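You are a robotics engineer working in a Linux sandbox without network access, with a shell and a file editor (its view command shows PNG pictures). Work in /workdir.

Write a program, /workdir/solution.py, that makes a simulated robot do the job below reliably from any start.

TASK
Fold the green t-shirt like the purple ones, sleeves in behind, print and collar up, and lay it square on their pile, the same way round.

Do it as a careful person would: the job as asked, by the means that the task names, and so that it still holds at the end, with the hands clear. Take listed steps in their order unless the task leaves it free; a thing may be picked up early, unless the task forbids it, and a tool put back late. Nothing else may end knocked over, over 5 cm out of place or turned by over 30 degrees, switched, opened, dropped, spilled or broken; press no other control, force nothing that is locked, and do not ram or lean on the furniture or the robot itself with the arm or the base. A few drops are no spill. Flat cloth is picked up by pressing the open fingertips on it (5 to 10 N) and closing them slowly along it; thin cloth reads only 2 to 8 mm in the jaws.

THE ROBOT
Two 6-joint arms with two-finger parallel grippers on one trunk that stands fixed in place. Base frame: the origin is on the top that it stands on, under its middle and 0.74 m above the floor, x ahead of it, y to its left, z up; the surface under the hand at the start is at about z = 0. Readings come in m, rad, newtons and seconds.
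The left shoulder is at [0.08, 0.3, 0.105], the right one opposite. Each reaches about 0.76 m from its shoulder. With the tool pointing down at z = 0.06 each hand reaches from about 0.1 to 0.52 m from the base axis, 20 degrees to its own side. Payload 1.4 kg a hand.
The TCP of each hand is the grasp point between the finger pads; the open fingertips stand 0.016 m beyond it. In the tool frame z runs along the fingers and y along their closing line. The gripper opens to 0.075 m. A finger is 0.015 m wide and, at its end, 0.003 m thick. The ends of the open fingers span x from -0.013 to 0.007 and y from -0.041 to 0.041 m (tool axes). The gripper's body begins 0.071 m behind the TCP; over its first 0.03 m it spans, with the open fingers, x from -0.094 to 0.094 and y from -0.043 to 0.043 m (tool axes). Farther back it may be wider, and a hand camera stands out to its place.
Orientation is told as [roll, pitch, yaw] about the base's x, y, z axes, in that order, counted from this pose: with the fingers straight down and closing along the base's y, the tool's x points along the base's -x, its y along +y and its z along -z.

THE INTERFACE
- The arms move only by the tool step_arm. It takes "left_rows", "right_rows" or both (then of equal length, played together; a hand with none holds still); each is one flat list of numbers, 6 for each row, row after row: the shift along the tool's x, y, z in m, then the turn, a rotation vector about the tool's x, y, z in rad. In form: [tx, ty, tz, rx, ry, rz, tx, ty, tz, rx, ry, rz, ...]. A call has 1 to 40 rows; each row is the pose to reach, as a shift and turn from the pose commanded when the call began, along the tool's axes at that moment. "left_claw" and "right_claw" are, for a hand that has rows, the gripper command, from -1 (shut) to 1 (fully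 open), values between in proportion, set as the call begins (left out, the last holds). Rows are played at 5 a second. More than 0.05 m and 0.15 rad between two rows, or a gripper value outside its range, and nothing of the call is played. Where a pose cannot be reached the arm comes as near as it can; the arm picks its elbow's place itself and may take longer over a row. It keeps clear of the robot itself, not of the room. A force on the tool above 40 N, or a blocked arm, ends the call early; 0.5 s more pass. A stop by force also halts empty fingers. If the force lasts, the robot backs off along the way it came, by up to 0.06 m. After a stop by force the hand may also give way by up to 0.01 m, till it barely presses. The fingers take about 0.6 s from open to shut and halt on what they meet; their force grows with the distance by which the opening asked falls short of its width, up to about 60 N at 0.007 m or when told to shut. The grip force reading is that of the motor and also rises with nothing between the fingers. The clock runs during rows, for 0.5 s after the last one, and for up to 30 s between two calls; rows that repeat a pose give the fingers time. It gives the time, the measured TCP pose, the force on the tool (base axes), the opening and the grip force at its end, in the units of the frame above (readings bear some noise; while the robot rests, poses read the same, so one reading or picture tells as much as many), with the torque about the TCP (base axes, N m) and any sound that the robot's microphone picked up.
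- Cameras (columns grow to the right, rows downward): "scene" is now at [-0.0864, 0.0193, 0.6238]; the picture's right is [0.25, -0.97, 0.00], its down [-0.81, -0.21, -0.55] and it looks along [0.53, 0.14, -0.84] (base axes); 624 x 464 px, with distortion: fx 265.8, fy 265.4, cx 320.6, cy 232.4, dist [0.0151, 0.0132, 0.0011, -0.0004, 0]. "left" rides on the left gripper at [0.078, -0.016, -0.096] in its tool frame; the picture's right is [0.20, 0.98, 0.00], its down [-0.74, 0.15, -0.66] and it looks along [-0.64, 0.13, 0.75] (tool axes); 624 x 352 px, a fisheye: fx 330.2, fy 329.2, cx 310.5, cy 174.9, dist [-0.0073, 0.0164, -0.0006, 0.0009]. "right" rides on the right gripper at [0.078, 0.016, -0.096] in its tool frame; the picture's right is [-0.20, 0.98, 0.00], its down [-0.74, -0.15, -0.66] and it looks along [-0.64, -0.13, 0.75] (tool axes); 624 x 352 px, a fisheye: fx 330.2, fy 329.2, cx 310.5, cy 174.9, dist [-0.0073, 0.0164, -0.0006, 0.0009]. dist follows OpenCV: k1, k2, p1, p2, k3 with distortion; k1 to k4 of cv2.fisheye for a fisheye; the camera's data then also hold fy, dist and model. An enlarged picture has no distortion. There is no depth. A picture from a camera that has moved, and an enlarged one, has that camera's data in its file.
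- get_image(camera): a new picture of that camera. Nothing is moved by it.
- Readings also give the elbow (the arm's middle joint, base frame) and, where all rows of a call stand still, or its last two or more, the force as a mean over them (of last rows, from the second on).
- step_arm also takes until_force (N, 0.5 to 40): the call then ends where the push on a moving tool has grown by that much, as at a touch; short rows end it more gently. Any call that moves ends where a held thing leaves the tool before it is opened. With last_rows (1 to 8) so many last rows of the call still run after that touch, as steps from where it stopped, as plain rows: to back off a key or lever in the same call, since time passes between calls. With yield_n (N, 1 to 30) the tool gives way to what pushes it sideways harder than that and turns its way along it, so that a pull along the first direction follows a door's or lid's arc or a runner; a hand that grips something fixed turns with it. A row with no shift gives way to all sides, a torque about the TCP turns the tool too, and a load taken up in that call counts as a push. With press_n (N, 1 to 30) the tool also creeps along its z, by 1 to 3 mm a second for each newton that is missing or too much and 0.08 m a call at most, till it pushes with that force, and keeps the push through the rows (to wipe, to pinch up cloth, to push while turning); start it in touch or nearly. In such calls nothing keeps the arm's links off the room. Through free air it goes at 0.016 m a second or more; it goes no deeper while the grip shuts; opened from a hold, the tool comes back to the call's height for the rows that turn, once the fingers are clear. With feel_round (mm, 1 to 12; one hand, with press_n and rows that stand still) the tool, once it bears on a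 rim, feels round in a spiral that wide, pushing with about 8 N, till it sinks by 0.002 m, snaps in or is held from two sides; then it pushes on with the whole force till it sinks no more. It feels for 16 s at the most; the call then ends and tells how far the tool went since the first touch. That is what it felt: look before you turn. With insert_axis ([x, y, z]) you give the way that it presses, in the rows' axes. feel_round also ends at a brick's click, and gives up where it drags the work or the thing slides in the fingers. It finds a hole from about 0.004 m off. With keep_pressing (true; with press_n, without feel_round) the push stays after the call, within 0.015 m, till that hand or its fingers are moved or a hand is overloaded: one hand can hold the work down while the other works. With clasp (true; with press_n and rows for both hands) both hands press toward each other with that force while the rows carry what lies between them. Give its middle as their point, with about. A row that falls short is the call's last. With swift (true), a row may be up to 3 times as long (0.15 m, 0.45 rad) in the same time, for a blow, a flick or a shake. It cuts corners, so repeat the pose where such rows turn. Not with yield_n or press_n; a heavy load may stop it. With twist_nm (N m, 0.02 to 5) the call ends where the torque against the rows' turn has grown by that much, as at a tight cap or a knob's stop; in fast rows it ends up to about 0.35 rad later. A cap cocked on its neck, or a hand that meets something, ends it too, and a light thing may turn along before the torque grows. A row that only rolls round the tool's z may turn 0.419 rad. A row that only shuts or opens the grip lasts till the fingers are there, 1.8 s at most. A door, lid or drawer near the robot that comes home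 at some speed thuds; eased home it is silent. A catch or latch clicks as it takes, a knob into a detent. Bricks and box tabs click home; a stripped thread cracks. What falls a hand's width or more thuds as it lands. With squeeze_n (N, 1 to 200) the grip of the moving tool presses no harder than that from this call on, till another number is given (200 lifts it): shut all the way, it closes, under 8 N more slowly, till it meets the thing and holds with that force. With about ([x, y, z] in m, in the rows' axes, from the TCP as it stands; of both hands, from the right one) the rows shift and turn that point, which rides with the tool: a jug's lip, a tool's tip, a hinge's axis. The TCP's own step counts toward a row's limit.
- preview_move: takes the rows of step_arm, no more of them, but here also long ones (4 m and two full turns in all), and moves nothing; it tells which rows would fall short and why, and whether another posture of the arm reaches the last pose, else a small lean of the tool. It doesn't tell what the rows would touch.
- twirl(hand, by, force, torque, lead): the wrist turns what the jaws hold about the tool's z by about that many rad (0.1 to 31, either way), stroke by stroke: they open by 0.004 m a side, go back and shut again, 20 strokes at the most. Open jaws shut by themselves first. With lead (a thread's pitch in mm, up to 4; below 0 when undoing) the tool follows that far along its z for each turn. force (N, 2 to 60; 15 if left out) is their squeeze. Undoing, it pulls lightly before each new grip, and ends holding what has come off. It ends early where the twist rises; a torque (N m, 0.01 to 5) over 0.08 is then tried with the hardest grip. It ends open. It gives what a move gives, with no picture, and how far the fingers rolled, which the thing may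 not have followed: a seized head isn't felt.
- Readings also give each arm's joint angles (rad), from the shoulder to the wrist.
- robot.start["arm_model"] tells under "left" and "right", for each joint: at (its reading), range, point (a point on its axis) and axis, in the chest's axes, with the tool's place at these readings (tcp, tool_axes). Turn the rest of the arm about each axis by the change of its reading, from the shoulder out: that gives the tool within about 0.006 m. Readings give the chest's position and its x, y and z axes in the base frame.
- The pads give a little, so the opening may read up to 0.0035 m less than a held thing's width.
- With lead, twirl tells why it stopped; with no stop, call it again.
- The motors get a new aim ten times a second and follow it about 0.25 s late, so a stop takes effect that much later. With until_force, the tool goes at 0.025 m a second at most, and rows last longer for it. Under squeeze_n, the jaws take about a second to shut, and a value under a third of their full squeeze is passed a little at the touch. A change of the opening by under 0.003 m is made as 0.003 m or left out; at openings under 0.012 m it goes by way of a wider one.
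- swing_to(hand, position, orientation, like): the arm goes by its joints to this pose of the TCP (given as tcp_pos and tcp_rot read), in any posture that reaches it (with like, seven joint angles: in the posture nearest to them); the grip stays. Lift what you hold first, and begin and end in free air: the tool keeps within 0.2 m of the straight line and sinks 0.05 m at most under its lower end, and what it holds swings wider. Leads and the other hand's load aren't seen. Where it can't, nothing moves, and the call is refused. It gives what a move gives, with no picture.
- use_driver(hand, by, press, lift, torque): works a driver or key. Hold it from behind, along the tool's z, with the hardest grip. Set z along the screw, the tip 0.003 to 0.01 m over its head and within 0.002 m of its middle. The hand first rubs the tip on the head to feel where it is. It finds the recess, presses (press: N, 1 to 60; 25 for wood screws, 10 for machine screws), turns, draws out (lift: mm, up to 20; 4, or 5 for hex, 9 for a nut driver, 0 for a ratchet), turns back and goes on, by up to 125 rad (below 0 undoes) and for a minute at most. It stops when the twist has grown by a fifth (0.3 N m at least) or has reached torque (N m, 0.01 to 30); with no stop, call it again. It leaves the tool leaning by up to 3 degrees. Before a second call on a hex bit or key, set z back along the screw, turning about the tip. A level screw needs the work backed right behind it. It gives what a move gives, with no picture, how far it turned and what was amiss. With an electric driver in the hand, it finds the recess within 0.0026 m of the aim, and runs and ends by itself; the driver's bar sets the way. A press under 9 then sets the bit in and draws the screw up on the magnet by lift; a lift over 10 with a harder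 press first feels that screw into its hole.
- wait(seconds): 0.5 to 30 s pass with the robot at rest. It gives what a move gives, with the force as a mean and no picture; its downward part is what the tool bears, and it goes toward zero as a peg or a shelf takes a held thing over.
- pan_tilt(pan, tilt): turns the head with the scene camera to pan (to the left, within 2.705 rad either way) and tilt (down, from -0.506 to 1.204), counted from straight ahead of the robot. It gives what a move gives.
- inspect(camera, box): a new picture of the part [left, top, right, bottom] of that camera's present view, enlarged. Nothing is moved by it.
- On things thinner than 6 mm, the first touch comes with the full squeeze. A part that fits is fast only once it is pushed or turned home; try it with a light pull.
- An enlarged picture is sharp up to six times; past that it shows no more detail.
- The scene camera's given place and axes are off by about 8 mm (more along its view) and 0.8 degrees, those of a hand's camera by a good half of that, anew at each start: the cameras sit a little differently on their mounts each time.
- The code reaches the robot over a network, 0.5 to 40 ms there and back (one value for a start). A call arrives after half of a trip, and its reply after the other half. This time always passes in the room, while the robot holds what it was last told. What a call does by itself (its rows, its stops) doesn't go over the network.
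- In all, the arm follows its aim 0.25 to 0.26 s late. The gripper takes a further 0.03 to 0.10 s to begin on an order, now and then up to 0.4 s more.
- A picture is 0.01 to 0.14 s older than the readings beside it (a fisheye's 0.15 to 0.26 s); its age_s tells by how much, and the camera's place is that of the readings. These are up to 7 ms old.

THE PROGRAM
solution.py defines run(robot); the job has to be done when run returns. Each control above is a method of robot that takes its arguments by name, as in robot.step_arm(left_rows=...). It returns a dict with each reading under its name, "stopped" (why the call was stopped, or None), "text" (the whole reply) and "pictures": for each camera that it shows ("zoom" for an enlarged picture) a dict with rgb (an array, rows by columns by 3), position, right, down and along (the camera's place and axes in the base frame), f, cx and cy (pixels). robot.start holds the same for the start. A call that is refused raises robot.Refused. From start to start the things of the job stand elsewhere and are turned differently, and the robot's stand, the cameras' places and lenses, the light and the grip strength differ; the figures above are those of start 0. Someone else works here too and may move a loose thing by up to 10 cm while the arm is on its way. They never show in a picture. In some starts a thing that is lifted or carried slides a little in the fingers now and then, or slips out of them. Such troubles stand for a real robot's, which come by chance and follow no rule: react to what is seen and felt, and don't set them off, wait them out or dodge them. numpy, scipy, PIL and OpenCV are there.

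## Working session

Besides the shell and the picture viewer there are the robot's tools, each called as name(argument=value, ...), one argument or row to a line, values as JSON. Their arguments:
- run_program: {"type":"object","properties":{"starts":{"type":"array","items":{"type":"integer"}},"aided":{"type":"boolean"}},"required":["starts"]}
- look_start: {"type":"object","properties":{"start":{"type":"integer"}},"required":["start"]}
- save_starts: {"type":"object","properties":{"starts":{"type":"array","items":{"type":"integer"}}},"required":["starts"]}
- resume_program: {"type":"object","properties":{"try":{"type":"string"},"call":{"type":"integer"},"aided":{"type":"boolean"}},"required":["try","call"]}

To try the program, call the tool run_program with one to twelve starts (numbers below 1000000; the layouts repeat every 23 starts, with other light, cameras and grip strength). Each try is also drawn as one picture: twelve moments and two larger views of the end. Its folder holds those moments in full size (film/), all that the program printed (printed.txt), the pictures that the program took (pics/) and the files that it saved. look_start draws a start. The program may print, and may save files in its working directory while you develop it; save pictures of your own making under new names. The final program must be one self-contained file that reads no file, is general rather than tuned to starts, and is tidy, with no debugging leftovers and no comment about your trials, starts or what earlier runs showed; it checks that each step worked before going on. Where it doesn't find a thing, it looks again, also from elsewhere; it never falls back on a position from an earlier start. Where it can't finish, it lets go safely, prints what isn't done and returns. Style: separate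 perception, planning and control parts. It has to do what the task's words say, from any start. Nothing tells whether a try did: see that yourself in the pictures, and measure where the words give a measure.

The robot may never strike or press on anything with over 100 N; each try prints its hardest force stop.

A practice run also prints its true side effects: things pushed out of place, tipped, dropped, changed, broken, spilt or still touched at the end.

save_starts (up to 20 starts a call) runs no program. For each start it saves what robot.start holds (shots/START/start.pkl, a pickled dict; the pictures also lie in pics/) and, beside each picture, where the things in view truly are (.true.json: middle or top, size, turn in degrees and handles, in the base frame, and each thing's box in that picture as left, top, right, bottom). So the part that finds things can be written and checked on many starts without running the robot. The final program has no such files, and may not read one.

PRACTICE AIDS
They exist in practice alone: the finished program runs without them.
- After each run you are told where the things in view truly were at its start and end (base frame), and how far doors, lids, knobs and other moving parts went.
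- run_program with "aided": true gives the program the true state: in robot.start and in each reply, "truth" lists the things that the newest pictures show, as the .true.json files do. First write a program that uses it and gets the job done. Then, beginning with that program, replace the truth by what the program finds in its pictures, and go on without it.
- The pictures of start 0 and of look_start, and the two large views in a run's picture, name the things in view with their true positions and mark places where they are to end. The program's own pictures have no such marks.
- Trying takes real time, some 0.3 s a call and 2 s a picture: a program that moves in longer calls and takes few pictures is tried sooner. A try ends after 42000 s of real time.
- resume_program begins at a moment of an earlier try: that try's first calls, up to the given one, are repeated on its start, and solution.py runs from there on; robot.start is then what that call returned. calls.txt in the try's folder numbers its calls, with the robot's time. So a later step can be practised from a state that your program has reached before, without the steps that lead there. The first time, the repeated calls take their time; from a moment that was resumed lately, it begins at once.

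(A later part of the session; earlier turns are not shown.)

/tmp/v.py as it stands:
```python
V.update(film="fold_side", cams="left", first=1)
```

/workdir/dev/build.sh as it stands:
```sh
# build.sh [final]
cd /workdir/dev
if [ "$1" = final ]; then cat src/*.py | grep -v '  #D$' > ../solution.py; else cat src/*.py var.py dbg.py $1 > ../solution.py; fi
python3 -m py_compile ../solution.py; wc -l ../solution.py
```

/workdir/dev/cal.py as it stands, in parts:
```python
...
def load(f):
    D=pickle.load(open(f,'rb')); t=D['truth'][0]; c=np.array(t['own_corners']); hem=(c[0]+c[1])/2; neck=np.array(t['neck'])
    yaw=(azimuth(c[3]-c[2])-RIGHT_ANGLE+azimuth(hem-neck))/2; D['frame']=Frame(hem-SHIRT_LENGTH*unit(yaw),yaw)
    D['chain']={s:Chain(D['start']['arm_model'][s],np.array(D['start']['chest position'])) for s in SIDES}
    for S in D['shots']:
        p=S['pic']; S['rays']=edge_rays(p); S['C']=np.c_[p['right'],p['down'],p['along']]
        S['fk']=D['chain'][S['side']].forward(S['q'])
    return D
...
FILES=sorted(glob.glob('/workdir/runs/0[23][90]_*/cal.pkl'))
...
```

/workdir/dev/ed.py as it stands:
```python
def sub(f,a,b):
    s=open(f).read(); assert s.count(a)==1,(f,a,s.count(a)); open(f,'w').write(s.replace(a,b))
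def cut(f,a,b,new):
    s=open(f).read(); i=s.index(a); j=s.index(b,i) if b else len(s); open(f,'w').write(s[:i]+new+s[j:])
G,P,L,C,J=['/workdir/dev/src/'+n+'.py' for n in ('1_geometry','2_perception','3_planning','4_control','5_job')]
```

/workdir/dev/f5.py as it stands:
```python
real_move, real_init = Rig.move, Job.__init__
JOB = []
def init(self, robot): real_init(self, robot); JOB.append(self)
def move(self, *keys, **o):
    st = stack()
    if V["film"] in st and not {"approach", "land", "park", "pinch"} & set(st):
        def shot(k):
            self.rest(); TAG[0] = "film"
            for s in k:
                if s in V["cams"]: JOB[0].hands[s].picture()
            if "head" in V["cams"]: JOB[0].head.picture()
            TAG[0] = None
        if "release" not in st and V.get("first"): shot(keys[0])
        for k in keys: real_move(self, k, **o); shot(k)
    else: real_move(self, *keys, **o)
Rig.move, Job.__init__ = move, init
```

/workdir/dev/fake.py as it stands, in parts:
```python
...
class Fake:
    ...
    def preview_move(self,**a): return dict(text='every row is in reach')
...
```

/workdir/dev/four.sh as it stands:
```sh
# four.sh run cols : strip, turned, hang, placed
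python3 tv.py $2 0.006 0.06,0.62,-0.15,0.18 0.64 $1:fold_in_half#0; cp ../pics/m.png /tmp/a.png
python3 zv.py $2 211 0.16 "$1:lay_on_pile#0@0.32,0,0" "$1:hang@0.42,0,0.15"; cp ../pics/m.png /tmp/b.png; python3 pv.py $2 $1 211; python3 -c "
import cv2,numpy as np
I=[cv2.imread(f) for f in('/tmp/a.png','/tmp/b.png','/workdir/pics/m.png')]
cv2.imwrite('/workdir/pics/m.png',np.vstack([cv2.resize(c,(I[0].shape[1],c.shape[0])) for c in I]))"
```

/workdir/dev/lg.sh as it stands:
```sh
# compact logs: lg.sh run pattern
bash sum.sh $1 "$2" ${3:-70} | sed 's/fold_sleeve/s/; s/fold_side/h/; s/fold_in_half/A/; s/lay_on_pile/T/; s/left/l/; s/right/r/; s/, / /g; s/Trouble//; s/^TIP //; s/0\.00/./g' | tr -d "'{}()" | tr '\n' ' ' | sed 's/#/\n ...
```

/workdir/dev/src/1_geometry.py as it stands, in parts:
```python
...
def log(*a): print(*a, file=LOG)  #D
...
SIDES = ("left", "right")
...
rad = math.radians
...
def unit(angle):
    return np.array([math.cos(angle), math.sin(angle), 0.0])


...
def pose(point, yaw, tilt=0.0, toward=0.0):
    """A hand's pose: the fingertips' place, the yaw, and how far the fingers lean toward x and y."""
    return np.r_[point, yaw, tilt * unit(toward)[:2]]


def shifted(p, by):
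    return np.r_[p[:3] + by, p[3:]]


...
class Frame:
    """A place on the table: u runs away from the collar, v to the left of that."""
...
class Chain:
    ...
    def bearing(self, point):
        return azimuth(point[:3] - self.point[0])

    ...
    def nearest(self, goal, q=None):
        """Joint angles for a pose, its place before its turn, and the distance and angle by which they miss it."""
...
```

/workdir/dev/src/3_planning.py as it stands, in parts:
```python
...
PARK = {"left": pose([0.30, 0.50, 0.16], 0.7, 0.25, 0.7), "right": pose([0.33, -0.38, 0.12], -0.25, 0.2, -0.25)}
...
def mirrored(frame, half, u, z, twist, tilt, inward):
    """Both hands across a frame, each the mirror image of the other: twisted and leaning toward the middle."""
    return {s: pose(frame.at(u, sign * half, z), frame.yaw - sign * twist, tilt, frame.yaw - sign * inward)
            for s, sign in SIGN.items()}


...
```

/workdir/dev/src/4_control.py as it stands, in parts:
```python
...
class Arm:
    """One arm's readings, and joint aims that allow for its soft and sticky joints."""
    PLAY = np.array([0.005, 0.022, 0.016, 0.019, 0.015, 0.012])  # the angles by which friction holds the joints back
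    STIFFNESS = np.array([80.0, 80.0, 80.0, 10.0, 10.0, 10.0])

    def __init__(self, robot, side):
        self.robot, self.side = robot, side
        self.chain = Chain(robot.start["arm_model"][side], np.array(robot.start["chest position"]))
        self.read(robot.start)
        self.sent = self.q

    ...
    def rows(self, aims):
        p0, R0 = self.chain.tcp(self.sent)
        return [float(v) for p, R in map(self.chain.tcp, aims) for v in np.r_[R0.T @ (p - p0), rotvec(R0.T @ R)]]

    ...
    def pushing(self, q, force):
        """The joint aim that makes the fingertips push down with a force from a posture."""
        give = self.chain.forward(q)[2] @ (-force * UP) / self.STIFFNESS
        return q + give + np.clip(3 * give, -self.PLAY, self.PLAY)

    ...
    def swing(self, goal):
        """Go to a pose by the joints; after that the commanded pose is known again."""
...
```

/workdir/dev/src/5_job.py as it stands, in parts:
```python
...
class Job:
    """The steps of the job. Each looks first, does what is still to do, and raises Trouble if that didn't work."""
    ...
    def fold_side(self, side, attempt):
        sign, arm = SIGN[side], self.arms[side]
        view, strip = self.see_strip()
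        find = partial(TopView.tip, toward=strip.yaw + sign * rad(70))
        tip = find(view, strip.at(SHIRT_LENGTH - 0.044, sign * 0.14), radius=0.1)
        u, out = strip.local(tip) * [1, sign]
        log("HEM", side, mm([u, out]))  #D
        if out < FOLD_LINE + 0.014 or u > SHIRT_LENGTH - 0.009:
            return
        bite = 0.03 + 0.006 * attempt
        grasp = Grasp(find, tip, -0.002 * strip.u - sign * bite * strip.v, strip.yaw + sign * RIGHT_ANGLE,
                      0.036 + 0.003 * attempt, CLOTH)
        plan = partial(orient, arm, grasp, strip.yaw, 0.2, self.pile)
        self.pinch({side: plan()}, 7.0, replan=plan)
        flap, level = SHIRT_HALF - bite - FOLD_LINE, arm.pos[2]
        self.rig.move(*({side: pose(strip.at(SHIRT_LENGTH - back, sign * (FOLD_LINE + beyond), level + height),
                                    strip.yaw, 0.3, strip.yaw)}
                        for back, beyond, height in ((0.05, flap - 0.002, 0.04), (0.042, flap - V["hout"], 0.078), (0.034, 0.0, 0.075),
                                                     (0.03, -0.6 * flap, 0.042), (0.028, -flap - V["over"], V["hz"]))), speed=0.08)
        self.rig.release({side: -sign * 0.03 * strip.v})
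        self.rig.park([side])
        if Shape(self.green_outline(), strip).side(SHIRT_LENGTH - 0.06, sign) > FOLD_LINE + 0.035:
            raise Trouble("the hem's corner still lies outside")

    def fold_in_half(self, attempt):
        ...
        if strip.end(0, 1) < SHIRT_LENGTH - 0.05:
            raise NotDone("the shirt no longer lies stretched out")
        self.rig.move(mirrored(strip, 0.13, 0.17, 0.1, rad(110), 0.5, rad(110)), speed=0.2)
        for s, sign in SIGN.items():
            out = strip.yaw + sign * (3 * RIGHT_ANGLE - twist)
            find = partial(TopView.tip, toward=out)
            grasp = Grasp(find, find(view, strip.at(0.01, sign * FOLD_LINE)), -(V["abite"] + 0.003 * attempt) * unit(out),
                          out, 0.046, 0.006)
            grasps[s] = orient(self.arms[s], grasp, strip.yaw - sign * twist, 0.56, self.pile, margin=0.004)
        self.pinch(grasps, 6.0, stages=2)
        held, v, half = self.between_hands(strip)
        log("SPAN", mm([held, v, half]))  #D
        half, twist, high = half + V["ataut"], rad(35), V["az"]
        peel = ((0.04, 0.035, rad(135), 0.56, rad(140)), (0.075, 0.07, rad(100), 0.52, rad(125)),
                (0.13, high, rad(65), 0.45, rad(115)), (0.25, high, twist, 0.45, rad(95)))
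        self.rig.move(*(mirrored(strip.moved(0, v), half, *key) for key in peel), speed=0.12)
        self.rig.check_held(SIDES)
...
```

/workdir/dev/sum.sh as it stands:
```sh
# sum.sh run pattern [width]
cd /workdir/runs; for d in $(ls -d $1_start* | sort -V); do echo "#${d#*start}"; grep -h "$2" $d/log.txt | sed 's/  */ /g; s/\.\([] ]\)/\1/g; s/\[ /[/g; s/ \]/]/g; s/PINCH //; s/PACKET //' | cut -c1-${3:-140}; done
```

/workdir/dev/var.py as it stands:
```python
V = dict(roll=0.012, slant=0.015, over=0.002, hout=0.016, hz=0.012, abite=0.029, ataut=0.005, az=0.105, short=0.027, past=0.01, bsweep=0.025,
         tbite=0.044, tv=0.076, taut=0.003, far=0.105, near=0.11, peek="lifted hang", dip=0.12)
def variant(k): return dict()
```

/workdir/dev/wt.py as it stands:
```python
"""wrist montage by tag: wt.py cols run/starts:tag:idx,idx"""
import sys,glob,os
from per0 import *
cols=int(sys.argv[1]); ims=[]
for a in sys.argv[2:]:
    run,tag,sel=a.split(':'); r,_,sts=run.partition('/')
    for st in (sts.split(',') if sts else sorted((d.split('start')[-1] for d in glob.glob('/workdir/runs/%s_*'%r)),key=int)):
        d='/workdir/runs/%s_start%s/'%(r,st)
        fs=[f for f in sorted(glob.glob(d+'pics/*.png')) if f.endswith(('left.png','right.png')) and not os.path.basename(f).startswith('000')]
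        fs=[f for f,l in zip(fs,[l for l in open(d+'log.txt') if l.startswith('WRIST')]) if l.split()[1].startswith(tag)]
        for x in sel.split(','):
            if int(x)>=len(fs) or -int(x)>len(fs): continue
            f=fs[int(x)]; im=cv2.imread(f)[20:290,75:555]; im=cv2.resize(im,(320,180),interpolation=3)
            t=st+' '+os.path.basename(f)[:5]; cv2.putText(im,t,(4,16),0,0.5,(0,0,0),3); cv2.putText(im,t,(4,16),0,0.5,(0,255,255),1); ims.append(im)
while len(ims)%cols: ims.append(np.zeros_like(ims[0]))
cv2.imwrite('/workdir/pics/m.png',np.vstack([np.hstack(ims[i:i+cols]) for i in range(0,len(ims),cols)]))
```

run_program(
  starts=[32,35],
)

```text
start 32: the program ran to its end; ended at 163 s after 163 calls; force stops 0; side effects: none; picture: runs/035_start32/film.png
truly, at the start (base frame, m): green t-shirt middle [0.317, 0.012, 0.002], its own corners (two of the hem, then the upper outer ends) [[0.586, 0.18, 0.002], [0.567, -0.184, 0.003], [0.176, -0.255, 0.003], [0.205, 0.293, 0.003]], the middle of its top edge [0.094, 0.024, 0.002], 100% lying open; folded purple t-shirt middle [0.444, 0.38, 0.031], turned 89.0 degrees; folded purple t-shirt middle [0.439, 0.374, 0.01], turned 87.0 degrees
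truly, at the end (base frame, m): green t-shirt middle [0.332, 0.008, 0.007], its own corners (two of the hem, then the upper outer ends) [[0.582, 0.015, 0.015], [0.555, -0.041, 0.02], [0.21, 0.053, 0.005], [0.24, -0.017, 0.018]], the middle of its top edge [0.112, 0.034, 0.002], 56% lying open; folded purple t-shirt middle [0.444, 0.38, 0.031], turned 89.0 degrees; folded purple t-shirt middle [0.439, 0.374, 0.01], turned 87.0 degrees
The green shirt lies folded on the pile.

start 35: the program ran to its end; ended at 161 s after 167 calls; force stops 0; side effects: none; picture: runs/035_start35/film.png
truly, at the start (base frame, m): green t-shirt middle [0.311, -0.006, 0.002], its own corners (two of the hem, then the upper outer ends) [[0.564, 0.186, 0.002], [0.577, -0.179, 0.003], [0.193, -0.284, 0.003], [0.174, 0.265, 0.003]], the middle of its top edge [0.087, -0.013, 0.002], 100% lying open; folded purple t-shirt middle [0.402, 0.392, 0.031], turned 112.0 degrees; folded purple t-shirt middle [0.399, 0.384, 0.01], turned 109.0 degrees
truly, at the end (base frame, m): green t-shirt middle [0.317, -0.015, 0.006], its own corners (two of the hem, then the upper outer ends) [[0.549, 0.02, 0.021], [0.551, -0.034, 0.015], [0.194, 0.022, 0.011], [0.201, -0.06, 0.023]], the middle of its top edge [0.095, -0.019, 0.002], 55% lying open; folded purple t-shirt middle [0.402, 0.392, 0.031], turned 112.0 degrees; folded purple t-shirt middle [0.399, 0.384, 0.01], turned 109.0 degrees
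The green shirt lies folded on the pile.
```

```bash
cd /workdir/dev; sed -i 's/\[70:250,155:475\].copy()/[20:290,75:555]; im=cv2.resize(im,(320,180),interpolation=3)/' wt.py; python3 wt.py 4 035:film:0,1,2,3,4,5,6,9
```

```text
(no output)
```

View /workdir/pics/m.png

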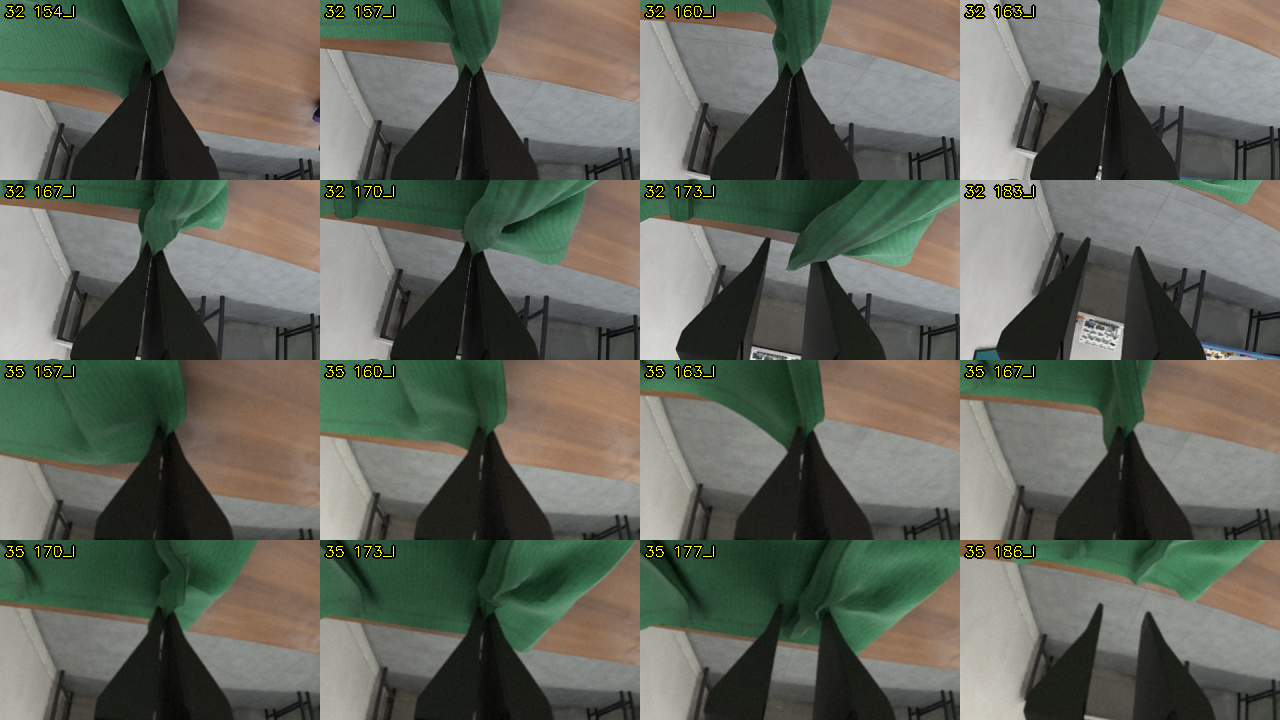

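```bash
cd /workdir/dev; for s in 32 35; do grep -n "^SHIRT\|^HEM\|^orient\|^TIP fold_side" ../runs/035_start$s/log.txt | tail -9; grep "fold_side fold_side\|fold_side shut" ../runs/035_start$s/log.txt | grep "| l" | cut -c1-150; grep "LOOK" ../runs/035_start$s/log.txt | sed -n '3p;11,14p' | cut -c1-140; done
```

```text
68:SHIRT [81, 17, 0] -1.9
69:orient left [199, 282, 3] yaw -2 skew 0.00 tilt -0.16
88:HEM right [443, 155]
89:orient right [513, -145, 3] yaw -3 skew 0.00 tilt 0.24
96:TIP fold_side right [0, -1] [-1, -2] z 1
112:HEM left [427, 184]
113:orient left [524, 162, 4] yaw -4 skew 0.00 tilt 0.32
120:TIP fold_side left [-9, -3] [4, -6] z 3
127:TIP fold_side left [-9, -1] [3, 3] z 3
  fold_side shut t=139.4  | l [511, 155, 7] F [-1.7, 2.7, 13.1] gap 0.0021
  fold_side fold_side t=141.8  | l [537, 139, 51] F [4.3, -0.1, 2.9] gap 0.0021
  fold_side fold_side t=144.0  | l [537, 126, 76] F [14.8, -4.1, 3.7] gap 0.0021
  fold_side fold_side t=146.3  | l [546, 91, 96] F [1.8, 0.2, 2.8] gap 0.0021
  fold_side fold_side t=148.7  | l [546, 66, 46] F [1.8, 0.6, 3.4] gap 0.0021
  fold_side fold_side t=150.8  | l [549, 42, 28] F [-2.4, 1.8, 2.4] gap 0.0021
LOOK survey own [] neck 0 top 0 open 0 centre 0 size None purple []
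LOOK pile own [] neck 0 top 0 open 0 centre 0 size None purple []
LOOK fold_side own [] neck 0 top 0 open 0 centre 0 size None purple []
LOOK fold_side own [] neck 0 top 0 open 0 centre 0 size None purple []
LOOK fold_side own [] neck 0 top 0 open 0 centre 0 size None purple []
50:orient right [208, -267, 5] yaw 2 skew 0.00 tilt -0.40
68:SHIRT [92, -11, 0] 2.5
69:orient left [190, 263, 3] yaw 3 skew 0.00 tilt -0.24
88:HEM right [430, 164]
89:orient right [528, -144, 3] yaw 3 skew 0.00 tilt 0.24
96:TIP fold_side right [1, 0] [-1, -4] z -1
112:HEM left [435, 174]
113:orient left [530, 156, 3] yaw 1 skew 0.00 tilt 0.24
120:TIP fold_side left [-2, -1] [1, 1] z -1
  fold_side shut t=137.2  | l [524, 146, 2] F [-7.6, 2.9, 8.8] gap 0.0044
  fold_side fold_side t=139.6  | l [530, 144, 32] F [-0.2, 0.8, -5.4] gap 0.0044
  fold_side fold_side t=141.9  | l [542, 128, 84] F [-15.9, 8.0, -6.0] gap 0.0044
  fold_side fold_side t=144.0  | l [551, 95, 79] F [-12.4, 7.1, -4.8] gap 0.0044
  fold_side fold_side t=146.4  | l [550, 70, 42] F [3.0, -0.6, 3.3] gap 0.0044
  fold_side fold_side t=148.5  | l [555, 47, 22] F [-7.8, 6.9, 0.1] gap 0.0044
LOOK survey own [] neck 0 top 0 open 0 centre 0 size None purple []
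LOOK pile own [] neck 0 top 0 open 0 centre 0 size None purple []
LOOK fold_side own [] neck 0 top 0 open 0 centre 0 size None purple []
LOOK fold_side own [] neck 0 top 0 open 0 centre 0 size None purple []
LOOK fold_side own [] neck 0 top 0 open 0 centre 0 size None purple []
```

```bash
cd /workdir/dev; cat > cal5.py <<'E'
from cal import *
for f in FILES:
    D=pickle.load(open(f,'rb'))
    for s in SIDES:
        SS=[S for S in D['shots'] if S['side']==s]; L=np.array([S['sent']-S['q'] for S in SS])*1000
        hi,lo=np.percentile(L,85,axis=0),np.percentile(L,15,axis=0)
        print(f[-10:-8],s[0],'play',((hi-lo)/2).round(),'mid',((hi+lo)/2).round())
        if f==FILES[0] and s=='left': print(np.c_[L[1:],np.diff([S['q'] for S in SS],axis=0)*1000].round())
E
python3 cal5.py
```

```text
27 l play [ 9. 21. 20. 17. 16. 15.] mid [-2. -1. -5. -1. -3. -2.]
[[    5.    -5.   -17.    11.    -7.   -20.     4.  -195.  -232.   177.   -34.  -763.]
 [    7.    18.   -31.    -2.   -13.    16.   794.   522.   -63.  -297.    44.  1386.]
 [    1.    26.   -30.    22.    -2.     9.   154.   260.  -407.   152.     0.   504.]
 [  -12.   -24.    14.   -14.   -19.   -16.   -26.  -349.   473.  -283.     2. -1773.]
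 [  -14.    19.   -19.    18.   -20.   -25.  -428.   -96.   -70.   363.  -393. -1129.]
 [    9.    17.   -16.    10.    17.     8.   232.   120.  -370.    66.   658.   869.]
 [  -10.    19.    16.   -14.   -18.    13.  -382.   173.   117.  -319.  -682.   674.]
 [    8.   -22.    12.   -25.    21.   -13.    59.  -168.  -232.   124.   647.  -981.]
 [   -9.    23.   -27.   -15.     4.   -14.  -138.   384.   128.  -311.  -181.  -882.]
 [    1.    21.   -15.   -18.   -12.   -15.   260.    87.  -119.   -24.   -23.     2.]
 [   -3.     2.   -18.    13.    17.     3.  -638.  -324.   101.    45.   192.   -19.]
 [  -12.   -19.    17.    10.   -19.     6.  -323.  -389.   384.   107.  -344.   309.]
 [   13.   -21.   -12.     6.   -15.    21.   759.   -11.  -232.   382.    89.  1794.]
 [    5.    18.   -19.   -19.   -18.    11.   619.   642.  -188.  -910.     9.  1911.]
 [   -7.   -22.   -19.    17.   -18.   -16.  -300.  -319.    15.   646.  -330. -1187.]]
27 r play [ 9. 21. 19. 19. 15. 18.] mid [-2.  0. -5.  3. -3.  0.]
28 l play [ 6. 17. 18. 24. 14. 14.] mid [ 1.  2. -3.  0. -3. -1.]
28 r play [ 7. 21. 22. 18. 12. 15.] mid [-1. -2. -8.  1. -4. -2.]
31 l play [ 8. 22. 21. 24. 15. 13.] mid [ 1. -3. -8. -3. -1.  1.]
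31 r play [ 9. 18. 18. 17. 11. 17.] mid [ 1. -1. -4. -2. -4.  3.]
32 l play [ 8. 19. 17. 19. 13. 12.] mid [-0.  3. -7.  1. -2.  1.]
32 r play [ 8. 19. 18. 20. 17. 19.] mid [ 0. -0. -1. -2. -3. -1.]
35 l play [ 6. 23. 19. 23. 16. 14.] mid [-2. -0. -3. -2. -3. -0.]
35 r play [ 7. 21. 20. 23. 15. 14.] mid [ 1. -1. -5. -1. -3. -1.]
```

```bash
cd /workdir/dev; python3 - <<'E'
from ed import *
sub(C,'np.array([0.005, 0.022, 0.016, 0.019, 0.015, 0.012])','np.array([0.007, 0.02, 0.017, 0.019, 0.015, 0.013])')
sub(J,'''((0.05, flap - 0.002, 0.04), (0.042, flap - V["hout"], 0.078), (0.034, 0.0, 0.075),
                                                     (0.03, -0.6 * flap, 0.042), (0.028, -flap - V["over"], V["hz"]))), speed=0.08)''','''((0.046, flap, 0.03), (0.038, flap - V["hout"], 0.06), (0.032, 0.0, 0.056),
                                                     (0.028, -0.7 * flap, 0.03), (0.027, -flap - V["over"], V["hz"]))), speed=0.07)''')
sub(J,'margin=0.004)','margin=0.012)')
E
sed -i 's/over=0.002, hout=0.016, hz=0.012,/over=-0.002, hout=0.01, hz=0.009,/; s/tv=0.076/tv=0.072/' var.py
echo 'V.update(film="drape", cams="head")' > /tmp/v.py; bash build.sh "f5.py /tmp/v.py"
```

```text
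1172 ../solution.py
```

run_program(
  starts=[27,28,32,41,42,43],
  aided=true,
)

```text
start 27: the program ran to its end; ended at 268 s after 239 calls; force stops 0; side effects: none; picture: runs/036_start27/film.png
truly, at the start (base frame, m): green t-shirt middle [0.305, -0.035, 0.002], its own corners (two of the hem, then the upper outer ends) [[0.567, 0.145, 0.002], [0.563, -0.219, 0.003], [0.176, -0.308, 0.003], [0.181, 0.241, 0.003]], the middle of its top edge [0.081, -0.033, 0.002], 100% lying open; folded purple t-shirt middle [0.379, 0.356, 0.031], turned 83.0 degrees; folded purple t-shirt middle [0.372, 0.35, 0.01], turned 80.0 degrees
truly, at the end (base frame, m): green t-shirt middle [0.376, 0.366, 0.053], its own corners (two of the hem, then the upper outer ends) [[0.254, 0.331, 0.05], [0.27, 0.425, 0.051], [0.352, 0.355, 0.047], [0.415, 0.323, 0.047]], the middle of its top edge [0.259, 0.359, 0.05], 29% lying open; folded purple t-shirt middle [0.378, 0.355, 0.031], turned 83.0 degrees; folded purple t-shirt middle [0.371, 0.35, 0.01], turned 80.0 degrees
Not done: square it on the pile (its corners lie up to 2.5 cm off the pile's, and cloth sticks out by 1.2 cm).

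start 28: the program ran to its end; ended at 270 s after 231 calls; force stops 0; side effects: none; picture: runs/036_start28/film.png
truly, at the start (base frame, m): green t-shirt middle [0.325, 0.017, 0.002], its own corners (two of the hem, then the upper outer ends) [[0.585, 0.199, 0.002], [0.584, -0.166, 0.003], [0.197, -0.257, 0.003], [0.198, 0.292, 0.003]], the middle of its top edge [0.101, 0.018, 0.002], 100% lying open; folded purple t-shirt middle [0.461, 0.394, 0.031], turned 88.0 degrees; folded purple t-shirt middle [0.455, 0.388, 0.01], turned 86.0 degrees
truly, at the end (base frame, m): green t-shirt middle [0.467, 0.395, 0.055], its own corners (two of the hem, then the upper outer ends) [[0.358, 0.366, 0.045], [0.367, 0.44, 0.059], [0.469, 0.395, 0.047], [0.507, 0.362, 0.046]], the middle of its top edge [0.354, 0.372, 0.053], 28% lying open; folded purple t-shirt middle [0.458, 0.393, 0.031], turned 88.0 degrees; folded purple t-shirt middle [0.453, 0.387, 0.01], turned 85.0 degrees
The green shirt lies folded on the pile.

start 32: the program ran to its end; ended at 316 s after 277 calls; force stops 0; side effects: none; picture: runs/036_start32/film.png
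truly, at the start (base frame, m): green t-shirt middle [0.317, 0.012, 0.002], its own corners (two of the hem, then the upper outer ends) [[0.586, 0.18, 0.002], [0.567, -0.184, 0.003], [0.176, -0.255, 0.003], [0.205, 0.293, 0.003]], the middle of its top edge [0.094, 0.024, 0.002], 100% lying open; folded purple t-shirt middle [0.444, 0.38, 0.031], turned 89.0 degrees; folded purple t-shirt middle [0.439, 0.374, 0.01], turned 87.0 degrees
truly, at the end (base frame, m): green t-shirt middle [0.447, 0.382, 0.054], its own corners (two of the hem, then the upper outer ends) [[0.346, 0.34, 0.043], [0.348, 0.439, 0.059], [0.402, 0.374, 0.047], [0.492, 0.338, 0.046]], the middle of its top edge [0.337, 0.354, 0.056], 29% lying open; folded purple t-shirt middle [0.441, 0.379, 0.031], turned 89.0 degrees; folded purple t-shirt middle [0.436, 0.373, 0.01], turned 86.0 degrees
Not done: square it on the pile (its corners lie up to 3.3 cm off the pile's, and cloth sticks out by 2.3 cm).

start 41: the program ran to its end; ended at 306 s after 463 calls; force stops 0; side effects: none; picture: runs/036_start41/film.png
truly, at the start (base frame, m): green t-shirt middle [0.31, 0.05, 0.002], its own corners (two of the hem, then the upper outer ends) [[0.587, 0.204, 0.002], [0.549, -0.159, 0.003], [0.155, -0.21, 0.003], [0.212, 0.336, 0.003]], the middle of its top edge [0.087, 0.073, 0.002], 100% lying open; folded purple t-shirt middle [0.392, 0.434, 0.031], turned 90.0 degrees; folded purple t-shirt middle [0.387, 0.427, 0.01], turned 88.0 degrees
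truly, at the end (base frame, m): green t-shirt middle [0.399, 0.436, 0.055], its own corners (two of the hem, then the upper outer ends) [[0.298, 0.4, 0.057], [0.276, 0.468, 0.05], [0.362, 0.416, 0.047], [0.457, 0.415, 0.05]], the middle of its top edge [0.287, 0.403, 0.057], 29% lying open; folded purple t-shirt middle [0.39, 0.432, 0.031], turned 90.0 degrees; folded purple t-shirt middle [0.385, 0.426, 0.01], turned 88.0 degrees
Not done: square it on the pile (its corners lie up to 2.8 cm off the pile's, and cloth sticks out by 1.1 cm).

start 42: the program ran to its end; ended at 276 s after 250 calls; force stops 0; side effects: none; picture: runs/036_start42/film.png
truly, at the start (base frame, m): green t-shirt middle [0.311, -0.022, 0.002], its own corners (two of the hem, then the upper outer ends) [[0.581, 0.146, 0.002], [0.561, -0.219, 0.003], [0.169, -0.289, 0.003], [0.199, 0.259, 0.003]], the middle of its top edge [0.088, -0.01, 0.002], 100% lying open; folded purple t-shirt middle [0.456, 0.347, 0.031], turned 79.0 degrees; folded purple t-shirt middle [0.45, 0.342, 0.01], turned 76.0 degrees
truly, at the end (base frame, m): green t-shirt middle [0.464, 0.354, 0.054], its own corners (two of the hem, then the upper outer ends) [[0.348, 0.329, 0.05], [0.368, 0.408, 0.059], [0.476, 0.373, 0.047], [0.49, 0.324, 0.05]], the middle of its top edge [0.353, 0.361, 0.048], 29% lying open; folded purple t-shirt middle [0.455, 0.346, 0.031], turned 79.0 degrees; folded purple t-shirt middle [0.449, 0.341, 0.01], turned 76.0 degrees
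Not done: square it on the pile (its corners lie up to 3.1 cm off the pile's, and cloth sticks out by 1.4 cm).

start 43: the program ran to its end; ended at 275 s after 234 calls; force stops 0; side effects: none; picture: runs/036_start43/film.png
truly, at the start (base frame, m): green t-shirt middle [0.31, 0.035, 0.002], its own corners (two of the hem, then the upper outer ends) [[0.59, 0.184, 0.002], [0.545, -0.178, 0.003], [0.15, -0.221, 0.003], [0.218, 0.323, 0.003]], the middle of its top edge [0.088, 0.063, 0.002], 100% lying open; folded purple t-shirt middle [0.431, 0.41, 0.031], turned 80.0 degrees; folded purple t-shirt middle [0.424, 0.405, 0.01], turned 77.0 degrees
truly, at the end (base frame, m): green t-shirt middle [0.425, 0.409, 0.054], its own corners (two of the hem, then the upper outer ends) [[0.309, 0.408, 0.051], [0.332, 0.469, 0.059], [0.399, 0.402, 0.047], [0.448, 0.391, 0.049]], the middle of its top edge [0.306, 0.4, 0.064], 29% lying open; folded purple t-shirt middle [0.429, 0.409, 0.031], turned 80.0 degrees; folded purple t-shirt middle [0.422, 0.404, 0.01], turned 77.0 degrees
The green shirt lies folded on the pile.
```

```bash
cd /workdir/dev; bash lg.sh 036 "^PINCH lay\|^FAIL.*Trou\|^LIFTED\|^SLANT\|^RESULT\|^SPAN\|^STRIP fold_in" 120; bash four.sh 036 6
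```

```text
#27 STRIP A [106 106 109 110 110 111 110 112 109 113 107 112 97 107] SPAN [29 3 77] T [.57] moved [19] T [.65] moved [21] SPAN [-82 -2 75] LIFTED [56 63] SLANT 67 7 RESULT [-7 6] 6.0 [231 225] off 25 out 12 
#28 STRIP A [104 106 110 109 110 110 108 109 105 108 94 102 82 90] SPAN [22 -2 77] T [.47] moved [19] T [.57] moved [25] SPAN [-66 -6 83] LIFTED [70 60] SLANT -93 -102 RESULT [6 -1] 4.7 [223 232] off 21 out 13 
#32 STRIP A [110 110 114 114 116 115 115 114 112 112 104 107 111 99] SPAN [29 0 81] T [.24] moved [10] T [.54] moved [18] SPAN [-72 -5 80] LIFTED [60 10] FAIL 0 the hem stayed on the table T [.66] moved [19] T [.81] moved [22] SPAN [-63 -2 78] LIFTED [77 83] SLANT 25 26 RESULT [10 -3] 4.9 [211 241] off 33 out 23 
#41 STRIP A [103 105 107 108 110 110 111 113 104 113 96 111 84 108] FAIL 0 a hand fell short of its place STRIP A [103 104 108 108 110 110 111 113 105 113 96 111 84 108] FAIL 1 a hand fell short of its place STRIP A [104 104 108 107 110 110 111 113 106 113 96 110 84 108] SPAN [25 -5 71] T [.43] moved [19] T [.85] moved [22] SPAN [-76 -2 78] LIFTED [54 69] SLANT -123 -77 RESULT [3 5] 8.7 [224 221] off 28 out 11 
#42 STRIP A [105 106 108 109 109 109 111 111 107 112 104 110 95 105] SPAN [26 -1 79] T [.57] moved [19] T [.46] moved [20] SPAN [-77 -2 78] LIFTED [66 63] SLANT 17 -2 RESULT [5 9] 6.8 [226 227] off 31 out 14 
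#43 STRIP A [104 105 109 110 112 112 113 113 107 112 100 107 93 97] SPAN [27 2 75] T [.49] moved [17] T [.79] moved [19] SPAN [-72 -6 84] LIFTED [61 63] SLANT -70 -58 RESULT [-8 -2] 2.7 [220 232] off 19 out 11 
```

View /workdir/pics/m.png

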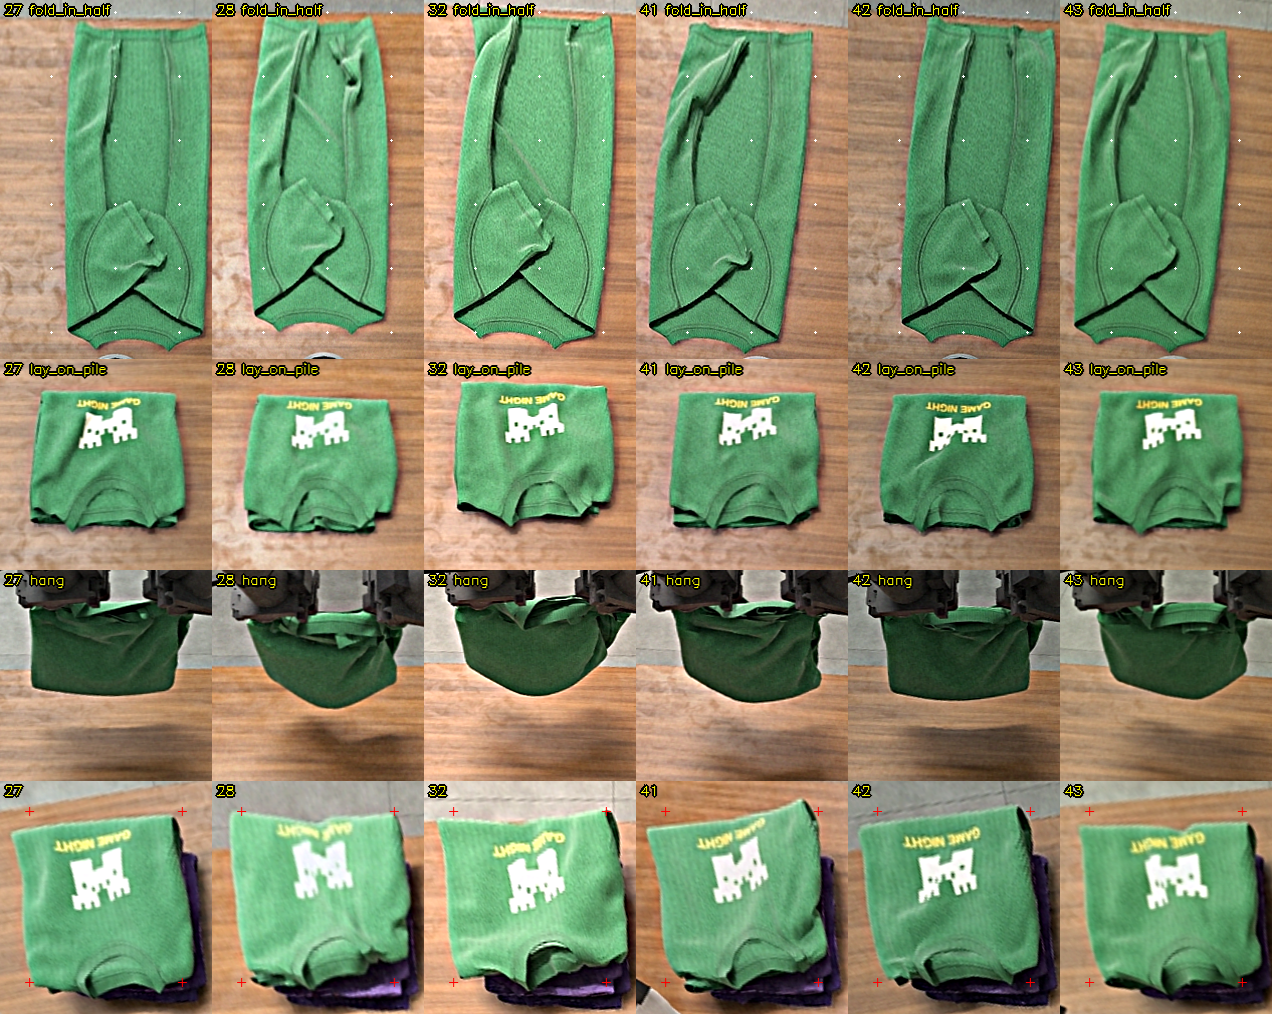

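```bash
cd /workdir/dev; python3 zv.py 6 211 0.19 "036/27:film#0@0.44,0.35,0.12;film#1@0.44,0.35,0.12;film#2@0.44,0.35,0.12;film#3@0.42,0.35,0.1;film#5@0.38,0.35,0.06;film#7@0.38,0.35,0.06" "036/42:film#0@0.51,0.35,0.12;film#1@0.51,0.35,0.12;film#2@0.51,0.35,0.12;film#3@0.5,0.35,0.1;film#5@0.46,0.35,0.06;film#7@0.46,0.35,0.06" "036/41:film#0@0.46,0.43,0.12;film#1@0.46,0.43,0.12;film#2@0.46,0.43,0.12;film#3@0.44,0.43,0.1;film#5@0.4,0.43,0.06;film#7@0.4,0.43,0.06"; for s in 27 42; do grep "BOX purple" ../runs/036_start$s/log.txt | tail -1;  grep "lay_on_pile drape" ../runs/036_start$s/log.txt | sed 's/F \[[^]]*\]//g; s/lay_on_pile drape//' | cut -c1-150 | head -7; done; grep -B1 "^FAIL . Trouble" ../runs/036*41/log.txt | cut -c1-360
```

```text
BOX purple [386, 362] yaw -9.4 [234, 208] out 9 logo [51, 1]
   t=236.8  | l [367, 445, 259]  gap 0.0062 | r [338, 291, 275]  gap 0.0055
   t=239.5  | l [500, 416, 252]  gap 0.0062 | r [478, 261, 265]  gap 0.0055
   t=241.8  | l [498, 420, 203]  gap 0.0062 | r [476, 266, 206]  gap 0.0055
   t=244.3  | l [412, 436, 171]  gap 0.0062 | r [374, 285, 152]  gap 0.0055
   t=246.9  | l [328, 447, 94]  gap 0.0060 | r [287, 298, 98]  gap 0.0055
   t=248.8  | l [315, 448, 63]  gap 0.0060 | r [279, 296, 63]  gap 0.0055
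   t=250.5  | l [313, 448, 62]  gap 0.0242 | r [279, 297, 65]  gap 0.0244
BOX purple [469, 356] yaw -13.2 [236, 208] out 10 logo [51, 2]
   t=242.5  | l [453, 441, 258]  gap 0.0044 | r [415, 286, 267]  gap 0.0053
   t=245.2  | l [583, 400, 249]  gap 0.0044 | r [553, 244, 262]  gap 0.0053
   t=247.5  | l [584, 406, 201]  gap 0.0044 | r [549, 253, 213]  gap 0.0053
   t=250.5  | l [499, 426, 165]  gap 0.0044 | r [457, 275, 150]  gap 0.0053
   t=253.1  | l [420, 444, 95]  gap 0.0041 | r [374, 294, 80]  gap 0.0053
   t=255.2  | l [405, 448, 61]  gap 0.0041 | r [369, 291, 63]  gap 0.0051
   t=257.5  | l [401, 447, 59]  gap 0.0242 | r [368, 292, 63]  gap 0.0239
  fold_in_half approach t=146.4  | l [108, 144, 79] F [2.7, 1.9, 0.3] gap 0.0461 | r [97, -35, 70] F [1.5, -1.1, 3.8] gap 0.0456 left hand out of reach, approached as far as the arm can: row 8 (row 8: the arm would meet the other arm; short by 0.014 m and 0.0 rad)
FAIL 0 Trouble('a hand fell short of its place')
--
  fold_in_half approach t=163.9  | l [116, 143, 85] F [1.4, 5.7, -4.0] gap 0.0461 | r [99, -30, 91] F [2.1, -0.8, 4.0] gap 0.0456 left hand out of reach, approached as far as the arm can: row 6 (row 6: the arm would meet the other arm; short by 0.01 m and 0.035 rad)
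FAIL 1 Trouble('a hand fell short of its place')
```

View /workdir/pics/m.png

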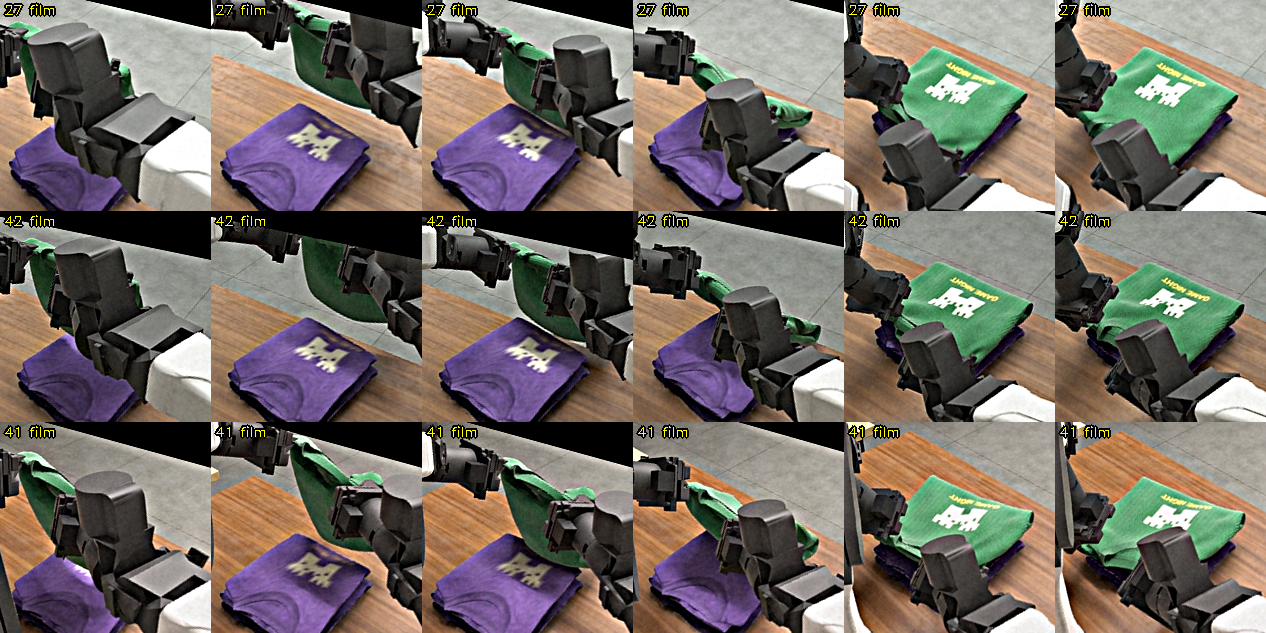

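```bash
cd /workdir/dev; python3 tv.py 5 0.003 0.15,0.33,-0.14,0.14 0.9 031:lifted 032/32:lifted 036/32:lifted#0,lifted#1 036/28,41,43,27,42:lifted 032/27,31,35,37,41:lifted; grep -h "LOOK check" ../runs/036*/log.txt | sed 's/.*top/top/' | cut -c1-60
```

```text
top 0.075 open 0.29 centre [0.376, 0.366, 0.053] size None p
top 0.083 open 0.28 centre [0.467, 0.395, 0.055] size None p
top 0.08 open 0.29 centre [0.447, 0.382, 0.054] size None pu
top 0.083 open 0.29 centre [0.399, 0.436, 0.055] size None p
top 0.075 open 0.29 centre [0.464, 0.354, 0.054] size None p
top 0.075 open 0.29 centre [0.425, 0.409, 0.054] size None p
```

View /workdir/pics/m.png

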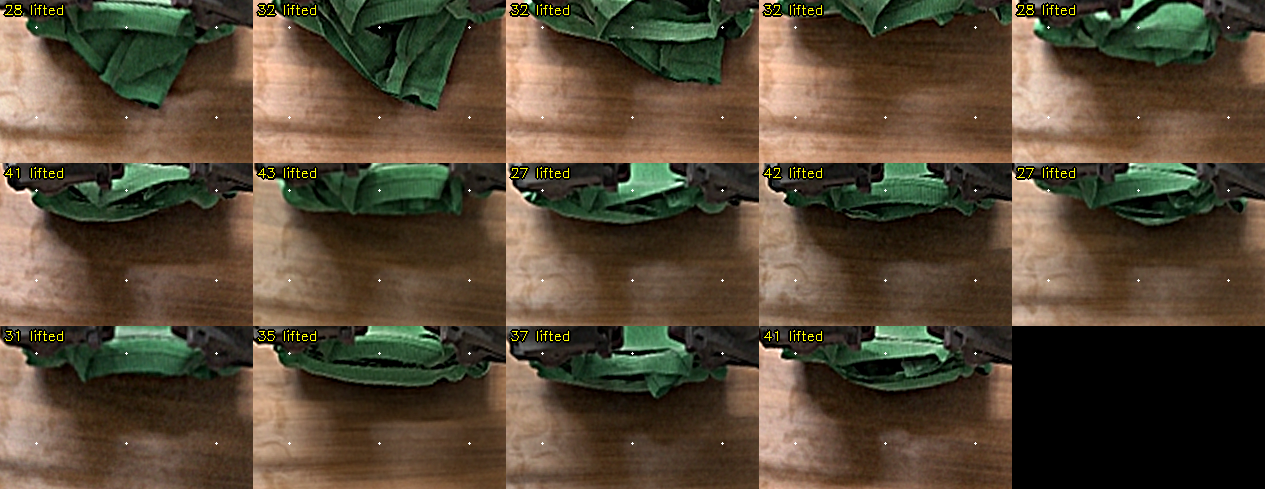

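```bash
cd /workdir/dev; for d in ../runs/036* ../runs/032*; do echo -n "${d#*start} "; grep "^orient" $d/log.txt | tail -n +5 | sed 's/orient //; s/left/l/; s/right/r/; s/, / /g; s/yaw //; s/skew //; s/tilt //' | tr '\n' ' '; echo; done; cat expl.py | head -50; sed -n '1,5p' ../runs/036_start41/calls.txt | cut -c1-200
```

```text
27 l [109 63 7] -145 0.00 0.56 r [105 -125 7] 145 0.00 0.64 
28 l [140 104 7] -144 0.00 0.56 r [136 -79 7] 146 0.00 0.56 
32 l [121 118 7] -149 0.00 0.56 r [98 -74 7] 141 0.00 0.56 
41 l [109 143 3] -128 0.39 -0.16 r [96 -30 7] 139 0.00 0.56 l [110 141 3] -128 0.39 -0.16 r [99 -28 7] 139 0.00 0.56 l [118 144 8] -151 0.00 0.72 r [101 -26 7] 139 0.00 0.56 
42 l [122 86 7] -149 0.00 0.56 r [108 -99 7] 141 0.00 0.56 
43 l [116 146 7] -150 0.00 0.56 r [99 -37 7] 140 0.00 0.56 
27 l [106 63 7] -145 0.00 0.56 r [103 -126 7] 145 0.00 0.56 l [107 65 7] -146 0.00 0.56 r [102 -120 8] 144 0.00 0.72 
31 l [117 143 7] -152 0.00 0.56 r [94 -53 7] 138 0.00 0.56 
32 l [121 131 7] -150 0.00 0.56 r [98 -66 7] 140 0.00 0.56 
35 l [106 91 7] -143 0.00 0.56 r [112 -100 7] 147 0.00 0.56 
37 l [114 72 7] -146 0.00 0.56 r [107 -113 7] 144 0.00 0.56 
41 l [110 133 7] -151 0.00 0.56 r [98 -45 7] 139 0.00 0.56 
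import sys,os,importlib.util,math
os.chdir('/workdir/dev')
import numpy as np, cfit, coll
from fake import Fake
from scipy.spatial.distance import cdist
BAR=np.array([(x,y,z) for x in np.linspace(-.097,.097,13) for y in np.linspace(-.043,.043,5) for z in(-.071,-.088,-.105)])
X=np.load('cfit.npy'); os.chdir('/tmp')
spec=importlib.util.spec_from_file_location('sol','/workdir/dev/old/sol021.py'); m=importlib.util.module_from_spec(spec); spec.loader.exec_module(m)
def setup(k):
    f=Fake(k); g=m.Rig(f); t=max([t for t in f.truth if 'purple' in t['name']],key=lambda t:t['centre'][2]); g.pile=m.Frame(np.array(t['centre']),math.radians(t['yaw']-90)); return f,g
def ev(f,g,poses):
    r=[g.arms[s].chain.nearest(poses[s]) for s in m.SIDES]; qs=[x[0] for x in r]
    D=cfit.alld(X,np.array([[coll.frames(f.ch[s],q) for s,q in zip(m.SIDES,qs)]]))
    a,b=[(lambda p,R:p+BAR@R.T)(*f.ch[s].forward(q)[:2]) for s,q in zip(m.SIDES,qs)]
    low=min(m.hand_clear(g,m.to_pose(*g.arms[s].chain.forward(q)[:2],0)) for s,q in zip(m.SIDES,qs))
    return '%d,%d/%d %d %d %d'%(np.degrees(r[0][2]),np.degrees(r[1][2]),*(np.array([D[:,cfit.isarm].min(),D[:,~cfit.isarm].min(),low,cdist(a,b).min()-0.015])*1000))
if __name__=='__main__':
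  S={k:setup(k) for k in (7,4,11,18,15,12)}
  for pitch in (0.3,0.6,0.9):
    for splay in (0.1,0.35):
      for tw in (45,60,75):
        print(pitch,splay,tw,*['%-20s'%ev(f,g,{'left':m.pitched(g.pile,'left',g.pile.at(-.067,.078,.064),pitch,splay,math.radians(tw)),'right':m.pitched(g.pile,'right',g.pile.at(-.067,-.078,.064),.8,.85)}) for f,g in S.values()])
1 1.2 s swing_to
2 2.3 s swing_to
3 3.5 s pan_tilt
4 3.5 s get_image
5 3.5 s inspect
```

```bash
cd /workdir/dev; cat > f6.py <<'E'
def run(robot):
  try:
    job = Job(robot)
    for s, arm in job.arms.items(): arm.swing(PARK[s])
    strip = Frame(np.array([0.09, 0.0]), 0.0); arm = job.arms["right"]; ch = arm.chain
    job.rig.move({"right": mirrored(strip, 0.13, 0.17, 0.1, rad(110), 0.5, rad(110))["right"]})
    for pt in ((0.09, -0.135), (0.105, -0.16), (0.09, -0.03)):
        log("PT", pt)
        for tw, to in ((115, 115), (130, 130), (145, 145), (160, 160), (130, 160), (145, 175)):
            row = []
            for tilt in (0.3, 0.45, 0.6, 0.75, 0.9):
                p = pose([*pt, 0.006], rad(tw), tilt, rad(to)); out = unit(ch.bearing(p)) if pt[1] < -0.1 else unit(0); res = "ok"
                for m in (-0.02, -0.01, 0.0, 0.01, 0.02, 0.03):
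                    q, e, t = ch.nearest(shifted(p, -m * out))
                    if t > 0.03: res = "%dJ" % (m * 100); break
                    T = robot.preview_move(right_rows=arm.rows([*np.linspace(arm.sent, q, 4)[1:], arm.pushing(q, 6)]))["text"]
                    if "fall short" in T: res = "%d%s" % (m * 100, "B" if "body" in T else "S" if "itself" in T else "j" if "its end" in T else "?"); break
                row.append("%4s" % res)
            log("PT", tw, to, *row)
  except Exception as e: log(traceback.format_exc()); print("ERR", repr(e)[:120])
E
bash build.sh f6.py
```

```text
1175 ../solution.py
```

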